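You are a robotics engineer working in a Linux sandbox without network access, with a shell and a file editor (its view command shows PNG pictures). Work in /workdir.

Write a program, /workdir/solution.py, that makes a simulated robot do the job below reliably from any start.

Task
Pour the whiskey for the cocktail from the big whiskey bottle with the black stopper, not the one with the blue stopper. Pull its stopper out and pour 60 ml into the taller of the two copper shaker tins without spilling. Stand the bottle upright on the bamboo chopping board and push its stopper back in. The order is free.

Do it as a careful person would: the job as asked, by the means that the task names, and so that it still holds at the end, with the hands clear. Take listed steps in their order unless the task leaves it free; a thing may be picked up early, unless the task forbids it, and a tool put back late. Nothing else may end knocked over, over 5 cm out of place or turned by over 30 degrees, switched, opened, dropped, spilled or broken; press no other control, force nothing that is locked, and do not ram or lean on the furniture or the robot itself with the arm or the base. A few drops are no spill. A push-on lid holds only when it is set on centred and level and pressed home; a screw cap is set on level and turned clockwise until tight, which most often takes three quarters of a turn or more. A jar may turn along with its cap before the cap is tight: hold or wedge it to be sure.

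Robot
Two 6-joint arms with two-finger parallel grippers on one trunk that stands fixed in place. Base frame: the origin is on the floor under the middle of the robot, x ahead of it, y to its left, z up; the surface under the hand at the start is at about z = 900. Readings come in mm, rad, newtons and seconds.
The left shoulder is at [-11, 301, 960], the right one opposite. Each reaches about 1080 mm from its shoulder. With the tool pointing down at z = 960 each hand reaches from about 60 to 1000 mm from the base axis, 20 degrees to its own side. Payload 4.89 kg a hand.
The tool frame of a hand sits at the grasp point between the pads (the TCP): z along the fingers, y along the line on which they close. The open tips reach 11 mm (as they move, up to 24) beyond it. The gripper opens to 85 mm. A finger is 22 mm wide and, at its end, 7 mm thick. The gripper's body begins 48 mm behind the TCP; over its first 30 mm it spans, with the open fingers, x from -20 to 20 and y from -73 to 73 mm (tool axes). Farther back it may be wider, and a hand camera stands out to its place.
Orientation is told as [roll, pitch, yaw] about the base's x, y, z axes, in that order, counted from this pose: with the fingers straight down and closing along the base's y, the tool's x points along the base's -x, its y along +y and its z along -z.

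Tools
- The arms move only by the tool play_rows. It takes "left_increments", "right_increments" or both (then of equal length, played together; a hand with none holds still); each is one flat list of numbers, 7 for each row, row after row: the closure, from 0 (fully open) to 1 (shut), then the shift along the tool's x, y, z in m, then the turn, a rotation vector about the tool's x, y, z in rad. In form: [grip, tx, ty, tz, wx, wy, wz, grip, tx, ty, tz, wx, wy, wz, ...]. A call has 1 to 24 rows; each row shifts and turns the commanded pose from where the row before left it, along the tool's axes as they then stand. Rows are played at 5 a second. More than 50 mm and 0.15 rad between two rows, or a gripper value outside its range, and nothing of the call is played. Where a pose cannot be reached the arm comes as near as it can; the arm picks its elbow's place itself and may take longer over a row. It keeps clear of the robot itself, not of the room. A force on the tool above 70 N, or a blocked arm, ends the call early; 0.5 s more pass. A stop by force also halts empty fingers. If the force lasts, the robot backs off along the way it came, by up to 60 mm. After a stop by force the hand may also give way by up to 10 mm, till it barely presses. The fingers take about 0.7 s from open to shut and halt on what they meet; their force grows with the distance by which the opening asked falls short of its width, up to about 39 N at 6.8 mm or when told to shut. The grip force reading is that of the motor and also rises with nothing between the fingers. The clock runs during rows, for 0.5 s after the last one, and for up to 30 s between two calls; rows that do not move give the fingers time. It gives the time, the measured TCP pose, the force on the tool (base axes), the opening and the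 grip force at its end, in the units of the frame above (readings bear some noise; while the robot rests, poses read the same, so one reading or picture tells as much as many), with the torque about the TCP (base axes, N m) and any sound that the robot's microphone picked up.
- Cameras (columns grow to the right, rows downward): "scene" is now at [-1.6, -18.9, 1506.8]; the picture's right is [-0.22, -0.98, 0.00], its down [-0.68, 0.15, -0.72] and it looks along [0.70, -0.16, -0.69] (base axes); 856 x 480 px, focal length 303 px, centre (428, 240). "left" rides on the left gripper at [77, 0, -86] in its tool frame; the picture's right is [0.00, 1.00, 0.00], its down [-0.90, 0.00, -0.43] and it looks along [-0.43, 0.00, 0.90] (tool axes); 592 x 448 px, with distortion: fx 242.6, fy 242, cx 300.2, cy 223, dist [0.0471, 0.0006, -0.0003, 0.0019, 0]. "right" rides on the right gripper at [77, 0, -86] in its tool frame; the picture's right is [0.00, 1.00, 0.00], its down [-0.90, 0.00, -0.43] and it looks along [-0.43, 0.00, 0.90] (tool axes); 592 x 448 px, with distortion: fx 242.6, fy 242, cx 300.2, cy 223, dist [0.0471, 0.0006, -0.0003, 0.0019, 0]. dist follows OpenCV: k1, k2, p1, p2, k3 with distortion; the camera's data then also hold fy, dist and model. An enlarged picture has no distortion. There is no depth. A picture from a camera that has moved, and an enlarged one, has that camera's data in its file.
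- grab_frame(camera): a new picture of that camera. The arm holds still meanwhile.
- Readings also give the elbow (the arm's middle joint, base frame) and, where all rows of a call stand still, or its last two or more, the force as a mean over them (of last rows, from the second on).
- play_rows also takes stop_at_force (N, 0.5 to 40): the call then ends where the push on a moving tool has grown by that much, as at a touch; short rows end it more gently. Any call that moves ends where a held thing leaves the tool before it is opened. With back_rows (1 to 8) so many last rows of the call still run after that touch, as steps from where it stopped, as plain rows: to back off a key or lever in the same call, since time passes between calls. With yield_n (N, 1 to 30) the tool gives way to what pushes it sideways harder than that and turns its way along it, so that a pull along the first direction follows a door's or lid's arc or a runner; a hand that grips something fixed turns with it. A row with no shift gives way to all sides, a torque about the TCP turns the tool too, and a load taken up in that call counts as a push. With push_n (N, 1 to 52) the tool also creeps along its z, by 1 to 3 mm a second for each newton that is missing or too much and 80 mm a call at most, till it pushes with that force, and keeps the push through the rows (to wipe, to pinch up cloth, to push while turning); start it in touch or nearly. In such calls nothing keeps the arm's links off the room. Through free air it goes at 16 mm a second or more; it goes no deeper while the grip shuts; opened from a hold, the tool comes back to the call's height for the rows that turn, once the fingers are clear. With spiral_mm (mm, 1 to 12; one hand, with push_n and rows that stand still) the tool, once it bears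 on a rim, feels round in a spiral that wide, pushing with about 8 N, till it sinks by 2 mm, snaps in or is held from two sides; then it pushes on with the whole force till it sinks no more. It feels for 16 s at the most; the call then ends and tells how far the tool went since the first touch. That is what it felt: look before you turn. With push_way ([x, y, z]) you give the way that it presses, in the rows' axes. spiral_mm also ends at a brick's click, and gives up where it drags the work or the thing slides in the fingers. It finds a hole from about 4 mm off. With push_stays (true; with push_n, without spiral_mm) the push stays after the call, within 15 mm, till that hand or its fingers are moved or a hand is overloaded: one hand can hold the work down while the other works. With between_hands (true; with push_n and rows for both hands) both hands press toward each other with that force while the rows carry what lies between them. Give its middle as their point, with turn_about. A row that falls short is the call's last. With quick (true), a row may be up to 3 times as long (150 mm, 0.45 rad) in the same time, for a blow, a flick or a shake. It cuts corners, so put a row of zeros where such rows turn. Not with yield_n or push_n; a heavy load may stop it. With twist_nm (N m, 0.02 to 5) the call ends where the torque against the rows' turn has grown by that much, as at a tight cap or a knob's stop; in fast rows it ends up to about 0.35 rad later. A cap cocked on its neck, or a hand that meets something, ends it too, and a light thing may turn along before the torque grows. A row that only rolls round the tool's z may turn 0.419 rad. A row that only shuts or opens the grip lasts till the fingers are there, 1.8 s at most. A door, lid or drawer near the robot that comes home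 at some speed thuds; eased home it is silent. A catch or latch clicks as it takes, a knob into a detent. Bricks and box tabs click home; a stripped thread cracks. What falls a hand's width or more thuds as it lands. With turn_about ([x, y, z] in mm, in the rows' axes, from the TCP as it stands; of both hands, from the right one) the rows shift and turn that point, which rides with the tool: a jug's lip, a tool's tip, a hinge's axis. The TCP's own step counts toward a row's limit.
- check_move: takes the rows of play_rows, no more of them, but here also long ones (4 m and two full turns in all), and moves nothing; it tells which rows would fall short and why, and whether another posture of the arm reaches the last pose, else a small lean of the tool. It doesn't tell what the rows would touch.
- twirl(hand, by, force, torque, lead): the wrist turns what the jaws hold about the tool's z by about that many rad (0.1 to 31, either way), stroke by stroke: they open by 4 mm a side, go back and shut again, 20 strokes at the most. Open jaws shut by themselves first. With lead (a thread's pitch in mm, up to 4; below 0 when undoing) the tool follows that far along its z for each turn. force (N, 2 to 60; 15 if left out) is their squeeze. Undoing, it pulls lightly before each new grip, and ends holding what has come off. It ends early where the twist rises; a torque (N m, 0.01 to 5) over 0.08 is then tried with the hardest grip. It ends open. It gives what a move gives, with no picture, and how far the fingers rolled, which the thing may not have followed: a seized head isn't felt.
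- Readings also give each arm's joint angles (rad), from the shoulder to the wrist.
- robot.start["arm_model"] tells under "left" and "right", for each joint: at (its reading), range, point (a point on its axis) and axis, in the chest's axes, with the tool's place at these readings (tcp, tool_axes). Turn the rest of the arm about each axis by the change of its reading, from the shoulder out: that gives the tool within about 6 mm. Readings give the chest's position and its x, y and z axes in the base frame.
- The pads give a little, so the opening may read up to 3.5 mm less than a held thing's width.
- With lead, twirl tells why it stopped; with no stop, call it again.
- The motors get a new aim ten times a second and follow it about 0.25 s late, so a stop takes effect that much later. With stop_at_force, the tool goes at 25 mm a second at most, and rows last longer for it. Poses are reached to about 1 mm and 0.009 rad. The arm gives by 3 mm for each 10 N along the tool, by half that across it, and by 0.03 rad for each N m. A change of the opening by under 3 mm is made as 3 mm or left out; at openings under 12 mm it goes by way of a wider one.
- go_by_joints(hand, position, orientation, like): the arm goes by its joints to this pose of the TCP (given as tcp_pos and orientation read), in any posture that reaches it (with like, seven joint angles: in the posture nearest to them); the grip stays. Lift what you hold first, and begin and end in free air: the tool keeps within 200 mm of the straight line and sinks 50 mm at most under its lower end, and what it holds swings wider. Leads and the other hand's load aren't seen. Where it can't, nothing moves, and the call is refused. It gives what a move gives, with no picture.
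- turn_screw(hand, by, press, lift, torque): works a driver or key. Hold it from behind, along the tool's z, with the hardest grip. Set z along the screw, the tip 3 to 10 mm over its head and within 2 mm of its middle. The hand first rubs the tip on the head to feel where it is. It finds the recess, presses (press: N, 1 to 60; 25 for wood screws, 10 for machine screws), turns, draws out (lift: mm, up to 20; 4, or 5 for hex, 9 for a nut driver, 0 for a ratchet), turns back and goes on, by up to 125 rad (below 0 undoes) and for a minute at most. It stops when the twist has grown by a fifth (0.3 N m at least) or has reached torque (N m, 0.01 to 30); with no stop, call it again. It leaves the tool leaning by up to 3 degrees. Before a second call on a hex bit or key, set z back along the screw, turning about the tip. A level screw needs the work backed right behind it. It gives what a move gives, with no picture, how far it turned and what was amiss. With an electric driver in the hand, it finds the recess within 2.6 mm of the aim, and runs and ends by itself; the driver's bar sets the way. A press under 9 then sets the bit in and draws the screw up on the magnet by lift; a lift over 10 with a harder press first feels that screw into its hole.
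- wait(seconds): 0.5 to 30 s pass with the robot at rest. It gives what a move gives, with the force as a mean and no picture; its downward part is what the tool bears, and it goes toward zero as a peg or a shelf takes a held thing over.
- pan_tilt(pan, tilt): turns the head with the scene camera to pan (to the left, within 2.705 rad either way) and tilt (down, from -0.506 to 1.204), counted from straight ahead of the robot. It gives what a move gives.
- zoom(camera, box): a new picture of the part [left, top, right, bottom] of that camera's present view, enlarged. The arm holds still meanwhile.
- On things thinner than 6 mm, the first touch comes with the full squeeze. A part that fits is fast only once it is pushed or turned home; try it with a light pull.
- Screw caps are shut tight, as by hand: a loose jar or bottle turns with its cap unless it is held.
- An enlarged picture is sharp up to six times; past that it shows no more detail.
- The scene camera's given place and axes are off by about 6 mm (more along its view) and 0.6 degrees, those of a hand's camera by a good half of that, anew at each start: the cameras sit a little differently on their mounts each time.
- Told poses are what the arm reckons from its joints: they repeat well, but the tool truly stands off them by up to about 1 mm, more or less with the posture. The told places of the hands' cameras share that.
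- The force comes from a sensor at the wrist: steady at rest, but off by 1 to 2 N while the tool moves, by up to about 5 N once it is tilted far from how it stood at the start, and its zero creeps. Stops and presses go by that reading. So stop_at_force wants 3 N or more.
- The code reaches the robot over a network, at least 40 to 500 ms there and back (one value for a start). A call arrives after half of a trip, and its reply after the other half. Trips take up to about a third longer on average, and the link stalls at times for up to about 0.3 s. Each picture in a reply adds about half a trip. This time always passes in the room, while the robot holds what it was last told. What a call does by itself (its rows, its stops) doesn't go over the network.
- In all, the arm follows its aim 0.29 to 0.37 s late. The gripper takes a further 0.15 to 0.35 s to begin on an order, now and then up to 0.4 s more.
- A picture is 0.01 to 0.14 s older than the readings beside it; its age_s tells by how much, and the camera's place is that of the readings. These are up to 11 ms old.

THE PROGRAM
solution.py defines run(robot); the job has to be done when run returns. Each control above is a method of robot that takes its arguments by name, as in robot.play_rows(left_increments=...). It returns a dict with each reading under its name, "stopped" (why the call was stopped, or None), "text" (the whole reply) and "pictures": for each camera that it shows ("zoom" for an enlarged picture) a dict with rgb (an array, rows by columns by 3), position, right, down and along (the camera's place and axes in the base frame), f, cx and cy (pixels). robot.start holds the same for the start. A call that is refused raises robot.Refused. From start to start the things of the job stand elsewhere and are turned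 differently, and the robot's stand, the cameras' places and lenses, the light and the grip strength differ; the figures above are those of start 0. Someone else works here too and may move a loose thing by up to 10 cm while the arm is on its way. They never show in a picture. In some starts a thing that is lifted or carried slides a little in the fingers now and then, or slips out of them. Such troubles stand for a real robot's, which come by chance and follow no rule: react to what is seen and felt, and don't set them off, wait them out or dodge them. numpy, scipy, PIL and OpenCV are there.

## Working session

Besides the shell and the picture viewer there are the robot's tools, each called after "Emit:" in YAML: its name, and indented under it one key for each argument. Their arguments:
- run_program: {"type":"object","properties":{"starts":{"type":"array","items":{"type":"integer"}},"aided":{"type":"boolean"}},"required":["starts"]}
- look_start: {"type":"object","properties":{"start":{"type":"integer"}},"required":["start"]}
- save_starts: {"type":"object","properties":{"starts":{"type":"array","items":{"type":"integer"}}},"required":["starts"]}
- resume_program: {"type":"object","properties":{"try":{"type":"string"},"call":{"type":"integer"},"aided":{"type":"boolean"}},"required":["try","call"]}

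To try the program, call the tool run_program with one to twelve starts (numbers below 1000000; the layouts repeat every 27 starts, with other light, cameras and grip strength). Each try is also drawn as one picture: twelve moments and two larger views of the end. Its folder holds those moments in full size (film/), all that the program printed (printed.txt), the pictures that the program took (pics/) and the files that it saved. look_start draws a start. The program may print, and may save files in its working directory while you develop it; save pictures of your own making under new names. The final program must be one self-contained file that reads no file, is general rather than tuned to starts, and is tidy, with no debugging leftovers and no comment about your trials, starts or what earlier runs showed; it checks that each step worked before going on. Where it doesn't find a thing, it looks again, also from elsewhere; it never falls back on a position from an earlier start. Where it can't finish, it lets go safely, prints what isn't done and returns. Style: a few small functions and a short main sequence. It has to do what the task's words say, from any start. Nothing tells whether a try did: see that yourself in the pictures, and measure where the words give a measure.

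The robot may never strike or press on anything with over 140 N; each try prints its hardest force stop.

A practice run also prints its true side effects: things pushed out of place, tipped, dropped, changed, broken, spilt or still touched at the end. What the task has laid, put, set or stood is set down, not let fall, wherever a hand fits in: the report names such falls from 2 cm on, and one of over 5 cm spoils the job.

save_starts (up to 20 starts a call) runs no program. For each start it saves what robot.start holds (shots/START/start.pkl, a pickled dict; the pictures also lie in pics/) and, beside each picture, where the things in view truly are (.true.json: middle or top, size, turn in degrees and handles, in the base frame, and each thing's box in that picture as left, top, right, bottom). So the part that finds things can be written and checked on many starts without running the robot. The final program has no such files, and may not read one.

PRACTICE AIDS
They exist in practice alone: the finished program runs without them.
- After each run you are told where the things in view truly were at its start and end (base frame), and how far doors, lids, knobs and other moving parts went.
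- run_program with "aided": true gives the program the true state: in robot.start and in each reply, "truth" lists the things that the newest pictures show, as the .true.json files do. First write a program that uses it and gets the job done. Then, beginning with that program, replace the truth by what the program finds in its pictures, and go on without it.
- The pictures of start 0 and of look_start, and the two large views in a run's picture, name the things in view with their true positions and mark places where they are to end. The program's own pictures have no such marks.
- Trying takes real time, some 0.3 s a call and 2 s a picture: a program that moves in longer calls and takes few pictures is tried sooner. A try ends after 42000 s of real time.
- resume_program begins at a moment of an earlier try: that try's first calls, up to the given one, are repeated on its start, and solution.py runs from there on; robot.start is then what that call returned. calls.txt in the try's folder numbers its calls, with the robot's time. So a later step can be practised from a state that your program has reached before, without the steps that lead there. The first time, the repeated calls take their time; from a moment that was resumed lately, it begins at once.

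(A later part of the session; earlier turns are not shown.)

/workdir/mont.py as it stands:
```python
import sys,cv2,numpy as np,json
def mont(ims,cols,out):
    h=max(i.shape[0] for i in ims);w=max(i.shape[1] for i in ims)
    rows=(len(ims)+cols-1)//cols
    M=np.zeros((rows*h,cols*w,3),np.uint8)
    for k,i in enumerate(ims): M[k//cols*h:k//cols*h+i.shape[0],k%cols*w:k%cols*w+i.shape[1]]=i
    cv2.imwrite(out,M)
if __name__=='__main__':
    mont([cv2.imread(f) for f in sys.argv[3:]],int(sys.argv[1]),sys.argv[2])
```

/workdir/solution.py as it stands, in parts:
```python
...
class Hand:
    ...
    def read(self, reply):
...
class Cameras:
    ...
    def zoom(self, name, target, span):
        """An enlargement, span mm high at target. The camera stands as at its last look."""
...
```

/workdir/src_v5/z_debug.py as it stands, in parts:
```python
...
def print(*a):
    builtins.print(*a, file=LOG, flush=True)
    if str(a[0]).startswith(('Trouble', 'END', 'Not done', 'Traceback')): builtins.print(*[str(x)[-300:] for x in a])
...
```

Emit:
run_program:
  starts: [236,237,238,239,240,241,242,243,244,245,246,247]

```text
start 236: the program ran to its end; ended at 391 s after 173 calls; force stops 0; side effects: none; picture: runs/054_start236/film.png
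truly, at the start (base frame, mm): rye whiskey bottle middle [650.0, -89.0, 1029.0], turned 129.0 degrees; large copper shaker tin middle [450.0, -154.0, 988.0], turned -141.0 degrees; chopping board top [528.0, 192.0, 918.0], turned 88.0 degrees; bitters cap middle [570.0, -96.0, 1062.0], turned 112.0 degrees; cork stopper middle [650.0, -89.0, 1158.0], turned 129.0 degrees; cork stopper middle [754.0, -159.0, 1158.0], turned 142.0 degrees; bitters bottle middle [570.0, -96.0, 984.0], turned 112.0 degrees; half-lifted orange peel middle [568.0, 213.0, 968.0], turned 90.0 degrees; part-peeled orange middle [541.0, 237.0, 955.0], turned 90.0 degrees; gilt rocks glass middle [435.0, -400.0, 946.0], turned 110.0 degrees; gilt glass mug middle [586.0, -294.0, 946.0], turned 18.0 degrees; bamboo chopping board middle [528.0, 192.0, 909.0], turned 88.0 degrees; tall copper jigger middle [550.0, -465.0, 961.0], turned 90.0 degrees; torn orange end middle [482.0, -17.0, 917.0], turned 90.0 degrees; small copper shaker tin middle [425.0, -515.0, 964.0], turned 90.0 degrees; orange peel middle [601.0, 201.0, 923.0]
truly, at the end (base frame, mm): rye whiskey bottle middle [487.0, 92.0, 1047.0], turned 120.0 degrees; large copper shaker tin middle [450.0, -154.0, 988.0], turned -141.0 degrees; cork stopper middle [487.0, 92.0, 1176.0], turned 119.0 degrees; part-peeled orange middle [541.0, 237.0, 955.0], turned 90.0 degrees; half-lifted orange peel middle [568.0, 213.0, 968.0], turned 90.0 degrees; bamboo chopping board middle [528.0, 192.0, 909.0], turned 88.0 degrees; orange peel middle [601.0, 201.0, 923.0]; torn orange end middle [482.0, -17.0, 917.0], turned 90.0 degrees; bitters cap middle [570.0, -96.0, 1062.0], turned 112.0 degrees; bitters bottle middle [570.0, -96.0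, 984.0], turned 112.0 degrees; black muddler middle [540.0, -575.0, 1004.0], turned 90.0 degrees; small copper shaker tin middle [425.0, -515.0, 964.0], turned 90.0 degrees; tall copper jigger middle [550.0, -465.0, 961.0], turned 90.0 degrees
Measured out: 60 ml.

start 237: the program ran to its end; ended at 301 s after 162 calls; force stops 0; side effects: none; picture: runs/054_start237/film.png
truly, at the start (base frame, mm): rye whiskey bottle middle [690.0, -98.0, 1029.0], turned 0.0 degrees; large copper shaker tin middle [459.0, -160.0, 988.0], turned 112.0 degrees; chopping board top [528.0, 142.0, 918.0], turned 88.0 degrees; bitters cap middle [570.0, -146.0, 1062.0], turned 112.0 degrees; cork stopper middle [690.0, -98.0, 1158.0], turned 0.0 degrees; cork stopper middle [754.0, -209.0, 1158.0], turned 142.0 degrees; bitters bottle middle [570.0, -146.0, 984.0], turned 112.0 degrees; part-peeled orange middle [541.0, 187.0, 955.0], turned 90.0 degrees; half-lifted orange peel middle [568.0, 163.0, 968.0], turned 90.0 degrees; torn orange end middle [482.0, -67.0, 917.0], turned 90.0 degrees; gilt glass mug middle [586.0, -344.0, 946.0], turned 18.0 degrees; bamboo chopping board middle [528.0, 142.0, 909.0], turned 88.0 degrees; gilt rocks glass middle [435.0, -450.0, 946.0], turned 110.0 degrees; orange peel middle [601.0, 151.0, 923.0]; wheat whiskey bottle middle [754.0, -209.0, 1029.0], turned 142.0 degrees
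truly, at the end (base frame, mm): rye whiskey bottle middle [488.0, 56.0, 1047.0], turned -35.0 degrees; large copper shaker tin middle [459.0, -160.0, 988.0], turned 112.0 degrees; cork stopper middle [488.0, 56.0, 1176.0], turned -27.0 degrees; part-peeled orange middle [541.0, 187.0, 955.0], turned 90.0 degrees; half-lifted orange peel middle [568.0, 163.0, 968.0], turned 90.0 degrees; bamboo chopping board middle [528.0, 142.0, 909.0], turned 88.0 degrees; orange peel middle [601.0, 151.0, 923.0]; torn orange end middle [482.0, -67.0, 917.0], turned 90.0 degrees; bitters cap middle [570.0, -146.0, 1062.0], turned 112.0 degrees; bitters bottle middle [570.0, -146.0, 984.0], turned 112.0 degrees; tall copper jigger middle [550.0, -515.0, 961.0], turned 90.0 degrees; black muddler middle [540.0, -625.0, 1004.0], turned 90.0 degrees; small copper shaker tin middle [425.0, -565.0, 964.0], turned 90.0 degrees; cork stopper middle [754.0, -209.0, 1158.0], turned 142.0 degrees; gilt rocks glass middle [435.0, -450.0, 946.0], turned 110.0 degrees
truly, parts that move: syrup pump slides from 0 (shut) to 13 (open) mm: -0 at the start, -0 to -0 on the way, -0 at the end
Measured out: 60 ml.

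start 238: the program ran to its end; ended at 346 s after 190 calls; force stops 0; side effects: none; picture: runs/054_start238/film.png
truly, at the start (base frame, mm): rye whiskey bottle middle [778.0, 31.0, 1029.0], turned -36.0 degrees; large copper shaker tin middle [458.0, -198.0, 988.0], turned 88.0 degrees; chopping board top [528.0, 192.0, 918.0], turned 88.0 degrees; bitters cap middle [570.0, -96.0, 1062.0], turned 112.0 degrees; part-peeled orange middle [541.0, 237.0, 955.0], turned 90.0 degrees; half-lifted orange peel middle [568.0, 213.0, 968.0], turned 90.0 degrees; bitters bottle middle [570.0, -96.0, 984.0], turned 112.0 degrees; bamboo chopping board middle [528.0, 192.0, 909.0], turned 88.0 degrees; cork stopper middle [754.0, -159.0, 1158.0], turned 142.0 degrees; torn orange end middle [482.0, -17.0, 917.0], turned 90.0 degrees; orange peel middle [601.0, 201.0, 923.0]
truly, at the end (base frame, mm): rye whiskey bottle middle [487.0, 111.0, 1047.0], turned -60.0 degrees; large copper shaker tin middle [458.0, -198.0, 988.0], turned 88.0 degrees; cork stopper middle [487.0, 111.0, 1176.0], turned -69.0 degrees; part-peeled orange middle [541.0, 237.0, 955.0], turned 90.0 degrees; half-lifted orange peel middle [568.0, 213.0, 968.0], turned 90.0 degrees; bamboo chopping board middle [528.0, 192.0, 909.0], turned 88.0 degrees; orange peel middle [601.0, 201.0, 923.0]; torn orange end middle [482.0, -17.0, 917.0], turned 90.0 degrees; bitters cap middle [570.0, -96.0, 1062.0], turned 112.0 degrees; bitters bottle middle [570.0, -96.0, 984.0], turned 112.0 degrees; black muddler middle [540.0, -575.0, 1004.0], turned 90.0 degrees; small copper shaker tin middle [425.0, -515.0, 964.0], turned 90.0 degrees; tall copper jigger middle [550.0,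 -465.0, 961.0], turned 90.0 degrees
Trouble: the bottle has slid far in the fingers
Measured out: 58 ml.

start 239: the program ran to its end; ended at 349 s after 209 calls; force stops 0; side effects: none; picture: runs/054_start239/film.png
truly, at the start (base frame, mm): rye whiskey bottle middle [863.0, -157.0, 1029.0], turned -87.0 degrees; large copper shaker tin middle [422.0, -253.0, 988.0], turned -77.0 degrees; chopping board top [528.0, 143.0, 918.0], turned 88.0 degrees; bitters cap middle [570.0, -145.0, 1062.0], turned 112.0 degrees; half-lifted orange peel middle [568.0, 163.0, 968.0], turned 90.0 degrees; part-peeled orange middle [541.0, 187.0, 955.0], turned 90.0 degrees; bamboo chopping board middle [528.0, 143.0, 909.0], turned 88.0 degrees; torn orange end middle [482.0, -67.0, 917.0], turned 90.0 degrees; bitters bottle middle [570.0, -145.0, 984.0], turned 112.0 degrees; orange peel middle [601.0, 152.0, 923.0]; cork stopper middle [754.0, -208.0, 1158.0], turned 142.0 degrees
truly, at the end (base frame, mm): rye whiskey bottle middle [481.0, 58.0, 1047.0], turned -60.0 degrees; large copper shaker tin middle [422.0, -253.0, 988.0], turned -77.0 degrees; cork stopper middle [481.0, 58.0, 1176.0], turned -70.0 degrees; part-peeled orange middle [541.0, 187.0, 955.0], turned 90.0 degrees; half-lifted orange peel middle [568.0, 163.0, 968.0], turned 90.0 degrees; bamboo chopping board middle [528.0, 143.0, 909.0], turned 88.0 degrees; orange peel middle [601.0, 152.0, 923.0]; torn orange end middle [482.0, -67.0, 917.0], turned 90.0 degrees; bitters cap middle [570.0, -145.0, 1062.0], turned 112.0 degrees; bitters bottle middle [570.0, -145.0, 984.0], turned 112.0 degrees; tall copper jigger middle [550.0, -515.0, 961.0], turned 90.0 degrees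; black muddler middle [540.0, -625.0, 1004.0], turned 90.0 degrees; small copper shaker tin middle [425.0, -565.0, 964.0], turned 90.0 degrees; cork stopper middle [754.0, -208.0, 1158.0], turned 142.0 degrees; gilt rocks glass middle [435.0, -450.0, 946.0], turned 110.0 degrees
truly, parts that move: syrup pump slides from 0 (shut) to 13 (open) mm: -0 at the start, -0 to -0 on the way, -0 at the end
Trouble: the bottle has slid far in the fingers
Measured out: 60 ml.

start 240: the program ran to its end; ended at 250 s after 141 calls; force stops 0; side effects: none; picture: runs/054_start240/film.png
truly, at the start (base frame, mm): rye whiskey bottle middle [821.0, 12.0, 1029.0], turned 77.0 degrees; large copper shaker tin middle [456.0, -153.0, 988.0], turned 88.0 degrees; chopping board top [578.0, 193.0, 918.0], turned 88.0 degrees; bitters cap middle [620.0, -95.0, 1062.0], turned 112.0 degrees; part-peeled orange middle [591.0, 238.0, 955.0], turned 90.0 degrees; half-lifted orange peel middle [618.0, 213.0, 968.0], turned 90.0 degrees; torn orange end middle [532.0, -17.0, 917.0], turned 90.0 degrees; bamboo chopping board middle [578.0, 193.0, 909.0], turned 88.0 degrees
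truly, at the end (base frame, mm): rye whiskey bottle middle [485.0, 97.0, 1047.0], turned 110.0 degrees; large copper shaker tin middle [456.0, -153.0, 988.0], turned 88.0 degrees; chopping board top [578.0, 193.0, 918.0], turned 88.0 degrees; cork stopper middle [485.0, 97.0, 1176.0], turned 110.0 degrees; part-peeled orange middle [591.0, 237.0, 955.0], turned 90.0 degrees; half-lifted orange peel middle [618.0, 213.0, 968.0], turned 90.0 degrees; bamboo chopping board middle [578.0, 193.0, 909.0], turned 88.0 degrees; orange peel middle [651.0, 202.0, 923.0]; torn orange end middle [532.0, -17.0, 917.0], turned 90.0 degrees; bitters cap middle [620.0, -95.0, 1062.0], turned 112.0 degrees; bitters bottle middle [620.0, -95.0, 984.0], turned 112.0 degrees; small copper shaker tin middle [475.0, -515.0, 964.0], turned 90.0 degrees; black muddler middle [590.0, -575.0, 1004.0], turned 90.0 degrees; tall copper jigger middle [600.0, -465.0, 961.0], turned 90.0 degrees
Measured out: 58 ml.

start 241: the program ran to its end; ended at 448 s after 234 calls; force stops 0; side effects: none; picture: runs/054_start241/film.png
truly, at the start (base frame, mm): rye whiskey bottle middle [781.0, -44.0, 1029.0], turned 23.0 degrees; large copper shaker tin middle [439.0, -159.0, 988.0], turned 1.0 degrees; chopping board top [528.0, 142.0, 918.0], turned 88.0 degrees; bitters cap middle [570.0, -146.0, 1062.0], turned 112.0 degrees; half-lifted orange peel middle [568.0, 163.0, 968.0], turned 90.0 degrees; part-peeled orange middle [541.0, 187.0, 955.0], turned 90.0 degrees; bitters bottle middle [570.0, -146.0, 984.0], turned 112.0 degrees; torn orange end middle [482.0, -67.0, 917.0], turned 90.0 degrees; bamboo chopping board middle [528.0, 142.0, 909.0], turned 88.0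 degrees; cork stopper middle [754.0, -209.0, 1158.0], turned 142.0 degrees; orange peel middle [601.0, 151.0, 923.0]
truly, at the end (base frame, mm): rye whiskey bottle middle [499.0, 43.0, 1047.0], turned -30.0 degrees; large copper shaker tin middle [439.0, -159.0, 988.0], turned 1.0 degrees; cork stopper middle [499.0, 43.0, 1176.0], turned -20.0 degrees; part-peeled orange middle [541.0, 187.0, 955.0], turned 90.0 degrees; half-lifted orange peel middle [568.0, 163.0, 968.0], turned 90.0 degrees; bamboo chopping board middle [528.0, 142.0, 909.0], turned 88.0 degrees; torn orange end middle [482.0, -67.0, 917.0], turned 90.0 degrees; orange peel middle [601.0, 151.0, 923.0]; bitters cap middle [570.0, -146.0, 1062.0], turned 112.0 degrees; bitters bottle middle [570.0, -146.0, 984.0], turned 112.0 degrees; tall copper jigger middle [550.0, -515.0, 961.0], turned 90.0 degrees; black muddler middle [540.0, -625.0, 1004.0], turned 90.0 degrees; small copper shaker tin middle [425.0, -565.0, 964.0], turned 90.0 degrees; cork stopper middle [754.0, -209.0, 1158.0], turned 142.0 degrees; gilt rocks glass middle [435.0, -450.0, 946.0], turned 110.0 degrees
truly, parts that move: syrup pump slides from 0 (shut) to 13 (open) mm: -0 at the start, -0 to -0 on the way, -0 at the end
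Trouble: the bottle has slid far in the fingers
Measured out: 64 ml.

start 242: the program ran to its end; ended at 333 s after 157 calls; force stops 0; side effects: none; picture: runs/054_start242/film.png
truly, at the start (base frame, mm): rye whiskey bottle middle [846.0, -81.0, 1029.0], turned 160.0 degrees; large copper shaker tin middle [500.0, -239.0, 988.0], turned 157.0 degrees; chopping board top [578.0, 93.0, 918.0], turned 88.0 degrees; bitters cap middle [620.0, -195.0, 1062.0], turned 112.0 degrees; bitters bottle middle [620.0, -195.0, 984.0], turned 112.0 degrees; part-peeled orange middle [591.0, 138.0, 955.0], turned 90.0 degrees; half-lifted orange peel middle [618.0, 113.0, 968.0], turned 90.0 degrees; torn orange end middle [532.0, -117.0, 917.0], turned 90.0 degrees; cork stopper middle [804.0, -258.0, 1158.0], turned 142.0 degrees; bamboo chopping board middle [578.0, 93.0, 909.0], turned 88.0 degrees; gilt glass mug middle [637.0, -394.0, 946.0], turned 18.0 degrees; gilt rocks glass middle [485.0, -500.0, 946.0], turned 110.0 degrees
truly, at the end (base frame, mm): rye whiskey bottle middle [491.0, 3.0, 1047.0], turned 120.0 degrees; large copper shaker tin middle [500.0, -239.0, 988.0], turned 157.0 degrees; chopping board top [578.0, 93.0, 918.0], turned 88.0 degrees; cork stopper middle [491.0, 3.0, 1176.0], turned 118.0 degrees; part-peeled orange middle [591.0, 138.0, 955.0], turned 90.0 degrees; half-lifted orange peel middle [618.0, 113.0, 968.0], turned 90.0 degrees; bamboo chopping board middle [578.0, 93.0, 909.0], turned 88.0 degrees; orange peel middle [651.0, 102.0, 923.0]; bitters cap middle [620.0, -195.0, 1062.0], turned 112.0 degrees; bitters bottle middle [620.0, -195.0, 984.0], turned 112.0 degrees; small copper shaker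 tin middle [475.0, -615.0, 964.0], turned 90.0 degrees; tall copper jigger middle [600.0, -565.0, 961.0], turned 90.0 degrees
truly, parts that move: syrup pump slides from 0 (shut) to 13 (open) mm: -0 at the start, -0 to -0 on the way, -0 at the end
Measured out: 60 ml.

start 243: the program ran to its end; ended at 325 s after 157 calls; force stops 0; side effects: none; picture: runs/054_start243/film.png
truly, at the start (base frame, mm): rye whiskey bottle middle [650.0, -189.0, 1029.0], turned 129.0 degrees; large copper shaker tin middle [451.0, -299.0, 988.0], turned 178.0 degrees; chopping board top [528.0, 92.0, 918.0], turned 88.0 degrees; bitters cap middle [570.0, -196.0, 1062.0], turned 112.0 degrees; cork stopper middle [650.0, -189.0, 1158.0], turned 129.0 degrees; half-lifted orange peel middle [568.0, 113.0, 968.0], turned 90.0 degrees; bitters bottle middle [570.0, -196.0, 984.0], turned 112.0 degrees; part-peeled orange middle [541.0, 137.0, 955.0], turned 90.0 degrees; cork stopper middle [754.0, -259.0, 1158.0], turned 142.0 degrees; bamboo chopping board middle [528.0, 92.0, 909.0], turned 88.0 degrees; torn orange end middle [482.0, -117.0, 917.0], turned 90.0 degrees; gilt glass mug middle [586.0, -394.0, 946.0], turned 18.0 degrees; gilt rocks glass middle [435.0, -500.0, 946.0], turned 110.0 degrees; orange peel middle [601.0, 101.0, 923.0]
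truly, at the end (base frame, mm): rye whiskey bottle middle [482.0, -13.0, 1047.0], turned 120.0 degrees; large copper shaker tin middle [451.0, -299.0, 988.0], turned 178.0 degrees; chopping board top [528.0, 92.0, 918.0], turned 88.0 degrees; cork stopper middle [482.0, -13.0, 1176.0], turned 120.0 degrees; part-peeled orange middle [541.0, 137.0, 955.0], turned 90.0 degrees; half-lifted orange peel middle [568.0, 113.0, 968.0], turned 90.0 degrees; bamboo chopping board middle [528.0, 92.0, 909.0], turned 88.0 degrees; orange peel middle [601.0, 102.0, 923.0]; torn orange end middle [482.0, -117.0, 917.0], turned 90.0 degrees; bitters cap middle [570.0, -196.0, 1062.0], turned 112.0 degrees; bitters bottle middle [570.0, -196.0, 984.0], turned 112.0 degrees; cork stopper middle [754.0, -259.0, 1158.0], turned 142.0 degrees; tall copper jigger middle [550.0, -565.0, 961.0], turned 90.0 degrees; small copper shaker tin middle [425.0, -615.0, 964.0], turned 90.0 degrees; black muddler middle [540.0, -675.0, 1004.0], turned 90.0 degrees
truly, parts that move: syrup pump slides from 0 (shut) to 13 (open) mm: -0 at the start, -0 to -0 on the way, -0 at the end
Measured out: 60 ml.

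start 244: the program ran to its end; ended at 300 s after 156 calls; force stops 0; side effects: none; picture: runs/054_start244/film.png
truly, at the start (base frame, mm): rye whiskey bottle middle [650.0, -139.0, 1029.0], turned 129.0 degrees; large copper shaker tin middle [449.0, -244.0, 988.0], turned -171.0 degrees; chopping board top [528.0, 143.0, 918.0], turned 88.0 degrees; bitters cap middle [570.0, -145.0, 1062.0], turned 112.0 degrees; cork stopper middle [650.0, -139.0, 1158.0], turned 129.0 degrees; cork stopper middle [754.0, -208.0, 1158.0], turned 142.0 degrees; bitters bottle middle [570.0, -145.0, 984.0], turned 112.0 degrees; half-lifted orange peel middle [568.0, 163.0, 968.0], turned 90.0 degrees; part-peeled orange middle [541.0, 187.0, 955.0], turned 90.0 degrees; gilt glass mug middle [587.0, -344.0, 946.0], turned 18.0 degrees; torn orange end middle [482.0, -67.0, 917.0], turned 90.0 degrees; gilt rocks glass middle [435.0, -450.0, 946.0], turned 110.0 degrees; bamboo chopping board middle [528.0, 143.0, 909.0], turned 88.0 degrees; orange peel middle [601.0, 152.0, 923.0]; tall copper jigger middle [550.0, -515.0, 961.0], turned 90.0 degrees
truly, at the end (base frame, mm): rye whiskey bottle middle [489.0, 53.0, 1047.0], turned 120.0 degrees; large copper shaker tin middle [449.0, -244.0, 988.0], turned -171.0 degrees; cork stopper middle [489.0, 53.0, 1176.0], turned 118.0 degrees; part-peeled orange middle [541.0, 187.0, 955.0], turned 90.0 degrees; half-lifted orange peel middle [568.0, 163.0, 968.0], turned 90.0 degrees; bamboo chopping board middle [528.0, 143.0, 909.0], turned 88.0 degrees; orange peel middle [601.0, 152.0, 923.0]; torn orange end middle [482.0, -67.0, 917.0], turned 90.0 degrees; bitters cap middle [570.0, -145.0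, 1062.0], turned 112.0 degrees; bitters bottle middle [570.0, -145.0, 984.0], turned 112.0 degrees; tall copper jigger middle [550.0, -515.0, 961.0], turned 90.0 degrees; black muddler middle [540.0, -625.0, 1004.0], turned 90.0 degrees; small copper shaker tin middle [425.0, -565.0, 964.0], turned 90.0 degrees; cork stopper middle [754.0, -208.0, 1158.0], turned 142.0 degrees
truly, parts that move: syrup pump slides from 0 (shut) to 13 (open) mm: -0 at the start, -0 to -0 on the way, -0 at the end
Measured out: 61 ml.

start 245: the program ran to its end; ended at 346 s after 213 calls; force stops 0; side effects: none; picture: runs/054_start245/film.png
truly, at the start (base frame, mm): rye whiskey bottle middle [820.0, -132.0, 1029.0], turned -134.0 degrees; large copper shaker tin middle [465.0, -229.0, 988.0], turned -172.0 degrees; chopping board top [578.0, 93.0, 918.0], turned 88.0 degrees; bitters cap middle [620.0, -195.0, 1062.0], turned 112.0 degrees; bitters bottle middle [620.0, -195.0, 984.0], turned 112.0 degrees; torn orange end middle [532.0, -117.0, 917.0], turned 90.0 degrees; cork stopper middle [804.0, -258.0, 1158.0], turned 142.0 degrees; part-peeled orange middle [591.0, 138.0, 955.0], turned 90.0 degrees; half-lifted orange peel middle [618.0, 113.0, 968.0], turned 90.0 degrees; cork stopper middle [820.0, -132.0, 1158.0], turned -134.0 degrees; gilt glass mug middle [637.0, -394.0, 946.0], turned 18.0 degrees; gilt rocks glass middle [485.0, -500.0, 946.0], turned 110.0 degrees
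truly, at the end (base frame, mm): rye whiskey bottle middle [492.0, 71.0, 1047.0], turned -95.0 degrees; large copper shaker tin middle [465.0, -229.0, 988.0], turned -172.0 degrees; chopping board top [578.0, 93.0, 918.0], turned 88.0 degrees; cork stopper middle [492.0, 71.0, 1176.0], turned -87.0 degrees; part-peeled orange middle [591.0, 137.0, 955.0], turned 90.0 degrees; half-lifted orange peel middle [618.0, 113.0, 968.0], turned 90.0 degrees; bamboo chopping board middle [578.0, 93.0, 909.0], turned 88.0 degrees; orange peel middle [651.0, 102.0, 923.0]; torn orange end middle [532.0, -117.0, 917.0], turned 90.0 degrees; bitters cap middle [620.0, -195.0, 1062.0], turned 112.0 degrees; bitters bottle middle [620.0, -195.0, 984.0], turned 112.0 degrees; small copper shaker tin middle [475.0, -615.0, 964.0], turned 90.0 degrees; tall copper jigger middle [600.0, -565.0, 961.0], turned 90.0 degrees; gilt rocks glass middle [485.0, -500.0, 946.0], turned 110.0 degrees
truly, parts that move: syrup pump slides from 0 (shut) to 13 (open) mm: -0 at the start, -0 to -0 on the way, -0 at the end
Trouble: the bottle has slid far in the fingers
Measured out: 63 ml.

start 246: the program ran to its end; ended at 316 s after 170 calls; force stops 0; side effects: none; picture: runs/054_start246/film.png
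truly, at the start (base frame, mm): rye whiskey bottle middle [650.0, -139.0, 1029.0], turned 129.0 degrees; large copper shaker tin middle [389.0, -133.0, 988.0], turned 74.0 degrees; chopping board top [528.0, 143.0, 918.0], turned 88.0 degrees; bitters cap middle [570.0, -145.0, 1062.0], turned 112.0 degrees; cork stopper middle [650.0, -139.0, 1158.0], turned 129.0 degrees; cork stopper middle [754.0, -208.0, 1158.0], turned 142.0 degrees; bitters bottle middle [570.0, -145.0, 984.0], turned 112.0 degrees; gilt glass mug middle [587.0, -344.0, 946.0], turned 18.0 degrees; gilt rocks glass middle [435.0, -450.0, 946.0], turned 110.0 degrees; torn orange end middle [482.0, -67.0, 917.0], turned 90.0 degrees; half-lifted orange peel middle [568.0, 163.0, 968.0], turned 90.0 degrees; part-peeled orange middle [541.0, 187.0, 955.0], turned 90.0 degrees; tall copper jigger middle [550.0, -515.0, 961.0], turned 90.0 degrees
truly, at the end (base frame, mm): rye whiskey bottle middle [489.0, 55.0, 1047.0], turned 120.0 degrees; large copper shaker tin middle [389.0, -133.0, 988.0], turned 74.0 degrees; cork stopper middle [489.0, 55.0, 1176.0], turned 109.0 degrees; part-peeled orange middle [541.0, 187.0, 955.0], turned 90.0 degrees; half-lifted orange peel middle [568.0, 163.0, 968.0], turned 90.0 degrees; bamboo chopping board middle [528.0, 143.0, 909.0], turned 88.0 degrees; orange peel middle [601.0, 152.0, 923.0]; torn orange end middle [482.0, -67.0, 917.0], turned 90.0 degrees; bitters cap middle [570.0, -145.0, 1062.0], turned 112.0 degrees; bitters bottle middle [570.0, -145.0, 984.0], turned 112.0 degrees; tall copper jigger middle [550.0, -515.0, 961.0], turned 90.0 degrees; black muddler middle [540.0, -625.0, 1004.0], turned 90.0 degrees; small copper shaker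 tin middle [425.0, -565.0, 964.0], turned 90.0 degrees; cork stopper middle [754.0, -208.0, 1158.0], turned 142.0 degrees
truly, parts that move: syrup pump slides from 0 (shut) to 13 (open) mm: -0 at the start, -0 to -0 on the way, -0 at the end
Measured out: 62 ml.

start 247: the program ran to its end; ended at 232 s after 143 calls; force stops 0; side effects: none; picture: runs/054_start247/film.png
truly, at the start (base frame, mm): rye whiskey bottle middle [765.0, -95.0, 1029.0], turned -178.0 degrees; large copper shaker tin middle [468.0, -236.0, 988.0], turned 107.0 degrees; chopping board top [578.0, 143.0, 918.0], turned 88.0 degrees; bitters cap middle [620.0, -145.0, 1062.0], turned 112.0 degrees; part-peeled orange middle [591.0, 188.0, 955.0], turned 90.0 degrees; half-lifted orange peel middle [618.0, 163.0, 968.0], turned 90.0 degrees
truly, at the end (base frame, mm): rye whiskey bottle middle [506.0, 48.0, 1047.0], turned 125.0 degrees; large copper shaker tin middle [468.0, -236.0, 988.0], turned 107.0 degrees; cork stopper middle [506.0, 48.0, 1176.0], turned 124.0 degrees; part-peeled orange middle [591.0, 188.0, 955.0], turned 90.0 degrees; half-lifted orange peel middle [618.0, 163.0, 968.0], turned 90.0 degrees; bamboo chopping board middle [578.0, 143.0, 909.0], turned 88.0 degrees; orange peel middle [651.0, 152.0, 923.0]; torn orange end middle [532.0, -67.0, 917.0], turned 90.0 degrees; bitters cap middle [620.0, -145.0, 1062.0], turned 112.0 degrees; bitters bottle middle [620.0, -145.0, 984.0], turned 112.0 degrees; small copper shaker tin middle [475.0, -565.0, 964.0], turned 90.0 degrees; tall copper jigger middle [600.0, -515.0, 961.0], turned 90.0 degrees; black muddler middle [590.0, -625.0, 1004.0], turned 90.0 degrees
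truly, parts that move: syrup pump slides from 0 (shut) to 13 (open) mm: -0 at the start, -0 to -0 on the way, -0 at the end
Measured out: 58 ml.
```

```bash
cd /workdir && cmp solution.py final_v5.py && echo "solution.py = v5"; for a in "236 450 -154" "237 459 -160" "238 458 -198" "239 422 -253" "240 456 -153" "241 439 -159" "242 500 -239" "243 451 -299" "244 449 -244" "245 465 -229" "246 389 -133" "247 468 -236"; do set -- $a; echo -n "$1 by band: "; python3 offline.py runs/054_start$1 $2 $3 2>&1 | awk '/show/{printf "%s ", $6} END{print ""}'; done; python3 offline2.py runs/054_* 2>/dev/null | cut -c1-200
python3 - <<'E'
import cv2,glob,numpy as np
from mont import mont
ends=[];necks=[]
for d in sorted(glob.glob('runs/054_*')):
    f=cv2.imread(d+'/film.png'); i=cv2.resize(f[620:980,0:640],(480,270),interpolation=cv2.INTER_AREA); cv2.putText(i,d[-3:],(5,25),0,.8,(0,255,255),2); ends.append(i)
    z=cv2.imread(sorted(glob.glob(d+'/pics/*zoom.png'))[-1])[::-1,::-1]; z=cv2.resize(z,(320,242),interpolation=cv2.INTER_AREA).copy(); cv2.putText(z,d[-3:],(5,25),0,.8,(0,255,255),2); necks.append(z)
mont(ends,4,'/tmp/ends.png'); mont(necks,6,'/tmp/necks.png')
E
```

```text
solution.py = v5
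236 by band: 0.0 28.6 48.7 56.6 58.4 
237 by band: 0.0 32.1 54.5 58.7 
238 by band: 0.0 0.9 -2.6 44.7 58.0 
239 by band: 0.0 22.0 22.1 24.7 56.6 62.6 
240 by band: 0.0 35.4 57.6 
241 by band: 0.0 -0.3 29.2 29.3 45.3 53.9 56.3 55.8 61.5 
242 by band: 0.0 37.4 54.4 56.8 
243 by band: 0.0 43.0 57.5 59.6 
244 by band: 0.0 38.3 57.5 60.5 
245 by band: 0.0 1.5 3.8 47.0 46.9 59.7 65.4 
246 by band: 0.0 34.1 56.4 58.4 62.3 62.0 
247 by band: 0.0 43.7 57.9 
runs/054_start236 x list index out of range
054_start237 printed ['60'] | by label [0.0, 35.3, 56.8, 61.0] | by band 58.7 | band-label [100.8, 100.1, 100.3, 100.3] 61
054_start238 printed ['58'] | by label [-0.6, 0.0, 1.7, 45.5, 59.5] | by band 57.0 | band-label [100.7, 100.7, 99.6, 100.4, 100.2] 54
054_start239 printed ['60'] | by label [0.0, 23.2, 23.2, 21.9, 55.1, 61.5] | by band 62.6 | band-label [99.7, 99.4, 99.5, 100.3, 100.0, 99.9] 61
runs/054_start240 x list index out of range
054_start241 printed ['64'] | by label [-0.5, 0.0, 30.2, 30.9, 47.6, 57.4, 57.2, 56.3, 63.8] | by band 61.8 | band-label [100.2, 100.0, 99.9, 99.7, 99.6, 99.3, 99.9, 100.0, 99.6] 51
054_start242 printed ['60'] | by label [0.0] | by band 0.0 | band-label [82.2] 2
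runs/054_start243 x list index out of range
runs/054_start244 x list index out of range
054_start245 printed ['63'] | by label [-1.1, 0.0, -0.3, 44.0, 44.2, 55.3, 61.9] | by band 63.9 | band-label [100.0, 100.1, 100.7, 100.4, 100.4, 100.7, 100.5] 53
runs/054_start246 x list index out of range
runs/054_start247 x list index out of range
```

View /tmp/ends.png

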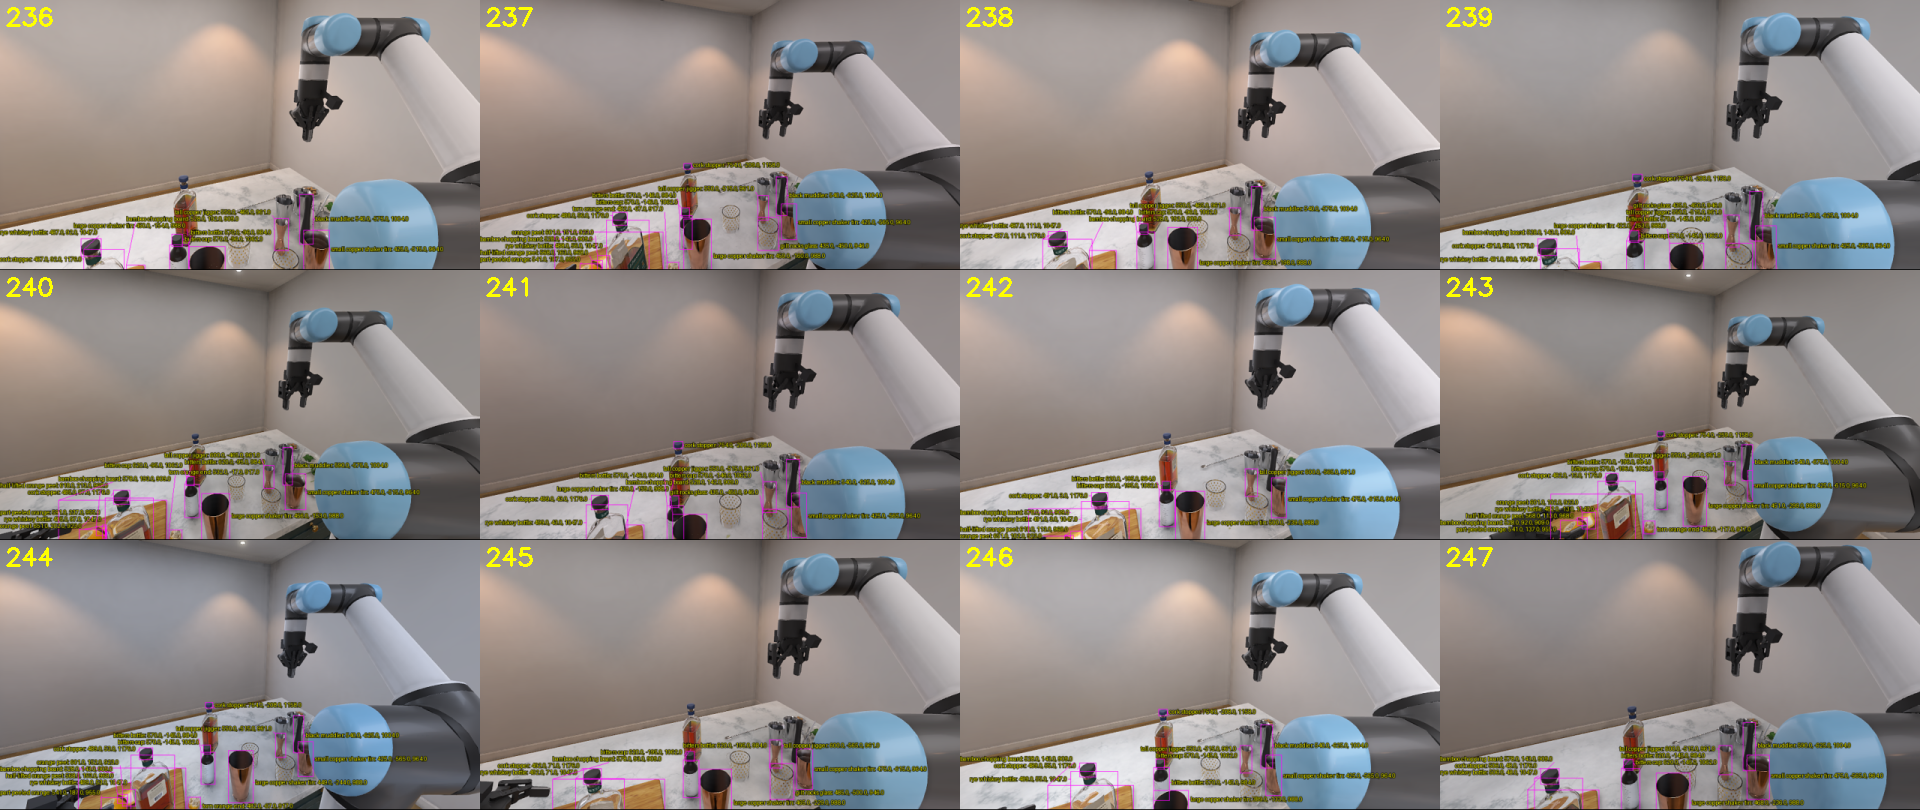

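View /tmp/necks.png

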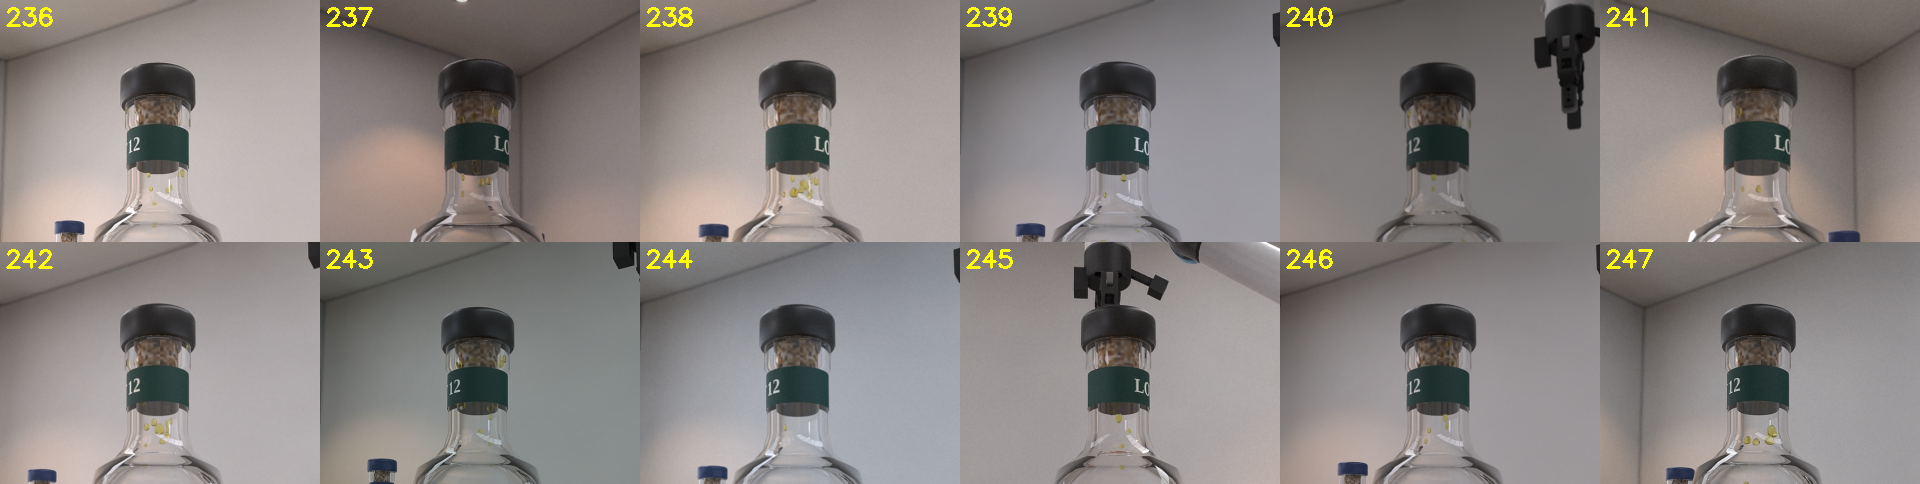

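```bash
cd /workdir && python3 -m py_compile solution.py && grep -nE "truth|open\(|imread|imwrite|pickle|DRY|Spy|TOP_UP" solution.py; grep -n "^import\|^from\|print(" solution.py; python3 - <<'E'
import ast,re
s=open('solution.py').read(); t=ast.parse(s)
names=[n.name for n in ast.walk(t) if isinstance(n,(ast.FunctionDef,ast.ClassDef))]+[x.id for n in t.body if isinstance(n,ast.Assign) for g in n.targets for x in ast.walk(g) if isinstance(x,ast.Name)]
print('unused:',[n for n in names if len(re.findall(r'\b'+n+r'\b',s))<2])
E
cat runs/054_*/printed.txt | sort | uniq -c
```

```text
11:from contextlib import suppress
12:from itertools import product
14:import cv2
15:import numpy as np
16:from scipy.spatial.transform import Rotation
1039:            print("Trouble:", trouble)
1053:    print(f"Measured out: {scene.poured:.0f} ml.")
1055:        print(f"Not done: pouring {WANTED_ML:.0f} ml into the tall tin.")
1057:        print("Not done: standing the bottle on the board with its stopper pushed back in.")
unused: []
      3 Measured out: 58 ml.
      5 Measured out: 60 ml.
      1 Measured out: 61 ml.
      1 Measured out: 62 ml.
      1 Measured out: 63 ml.
      1 Measured out: 64 ml.
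      4 Trouble: the bottle has slid far in the fingers
```

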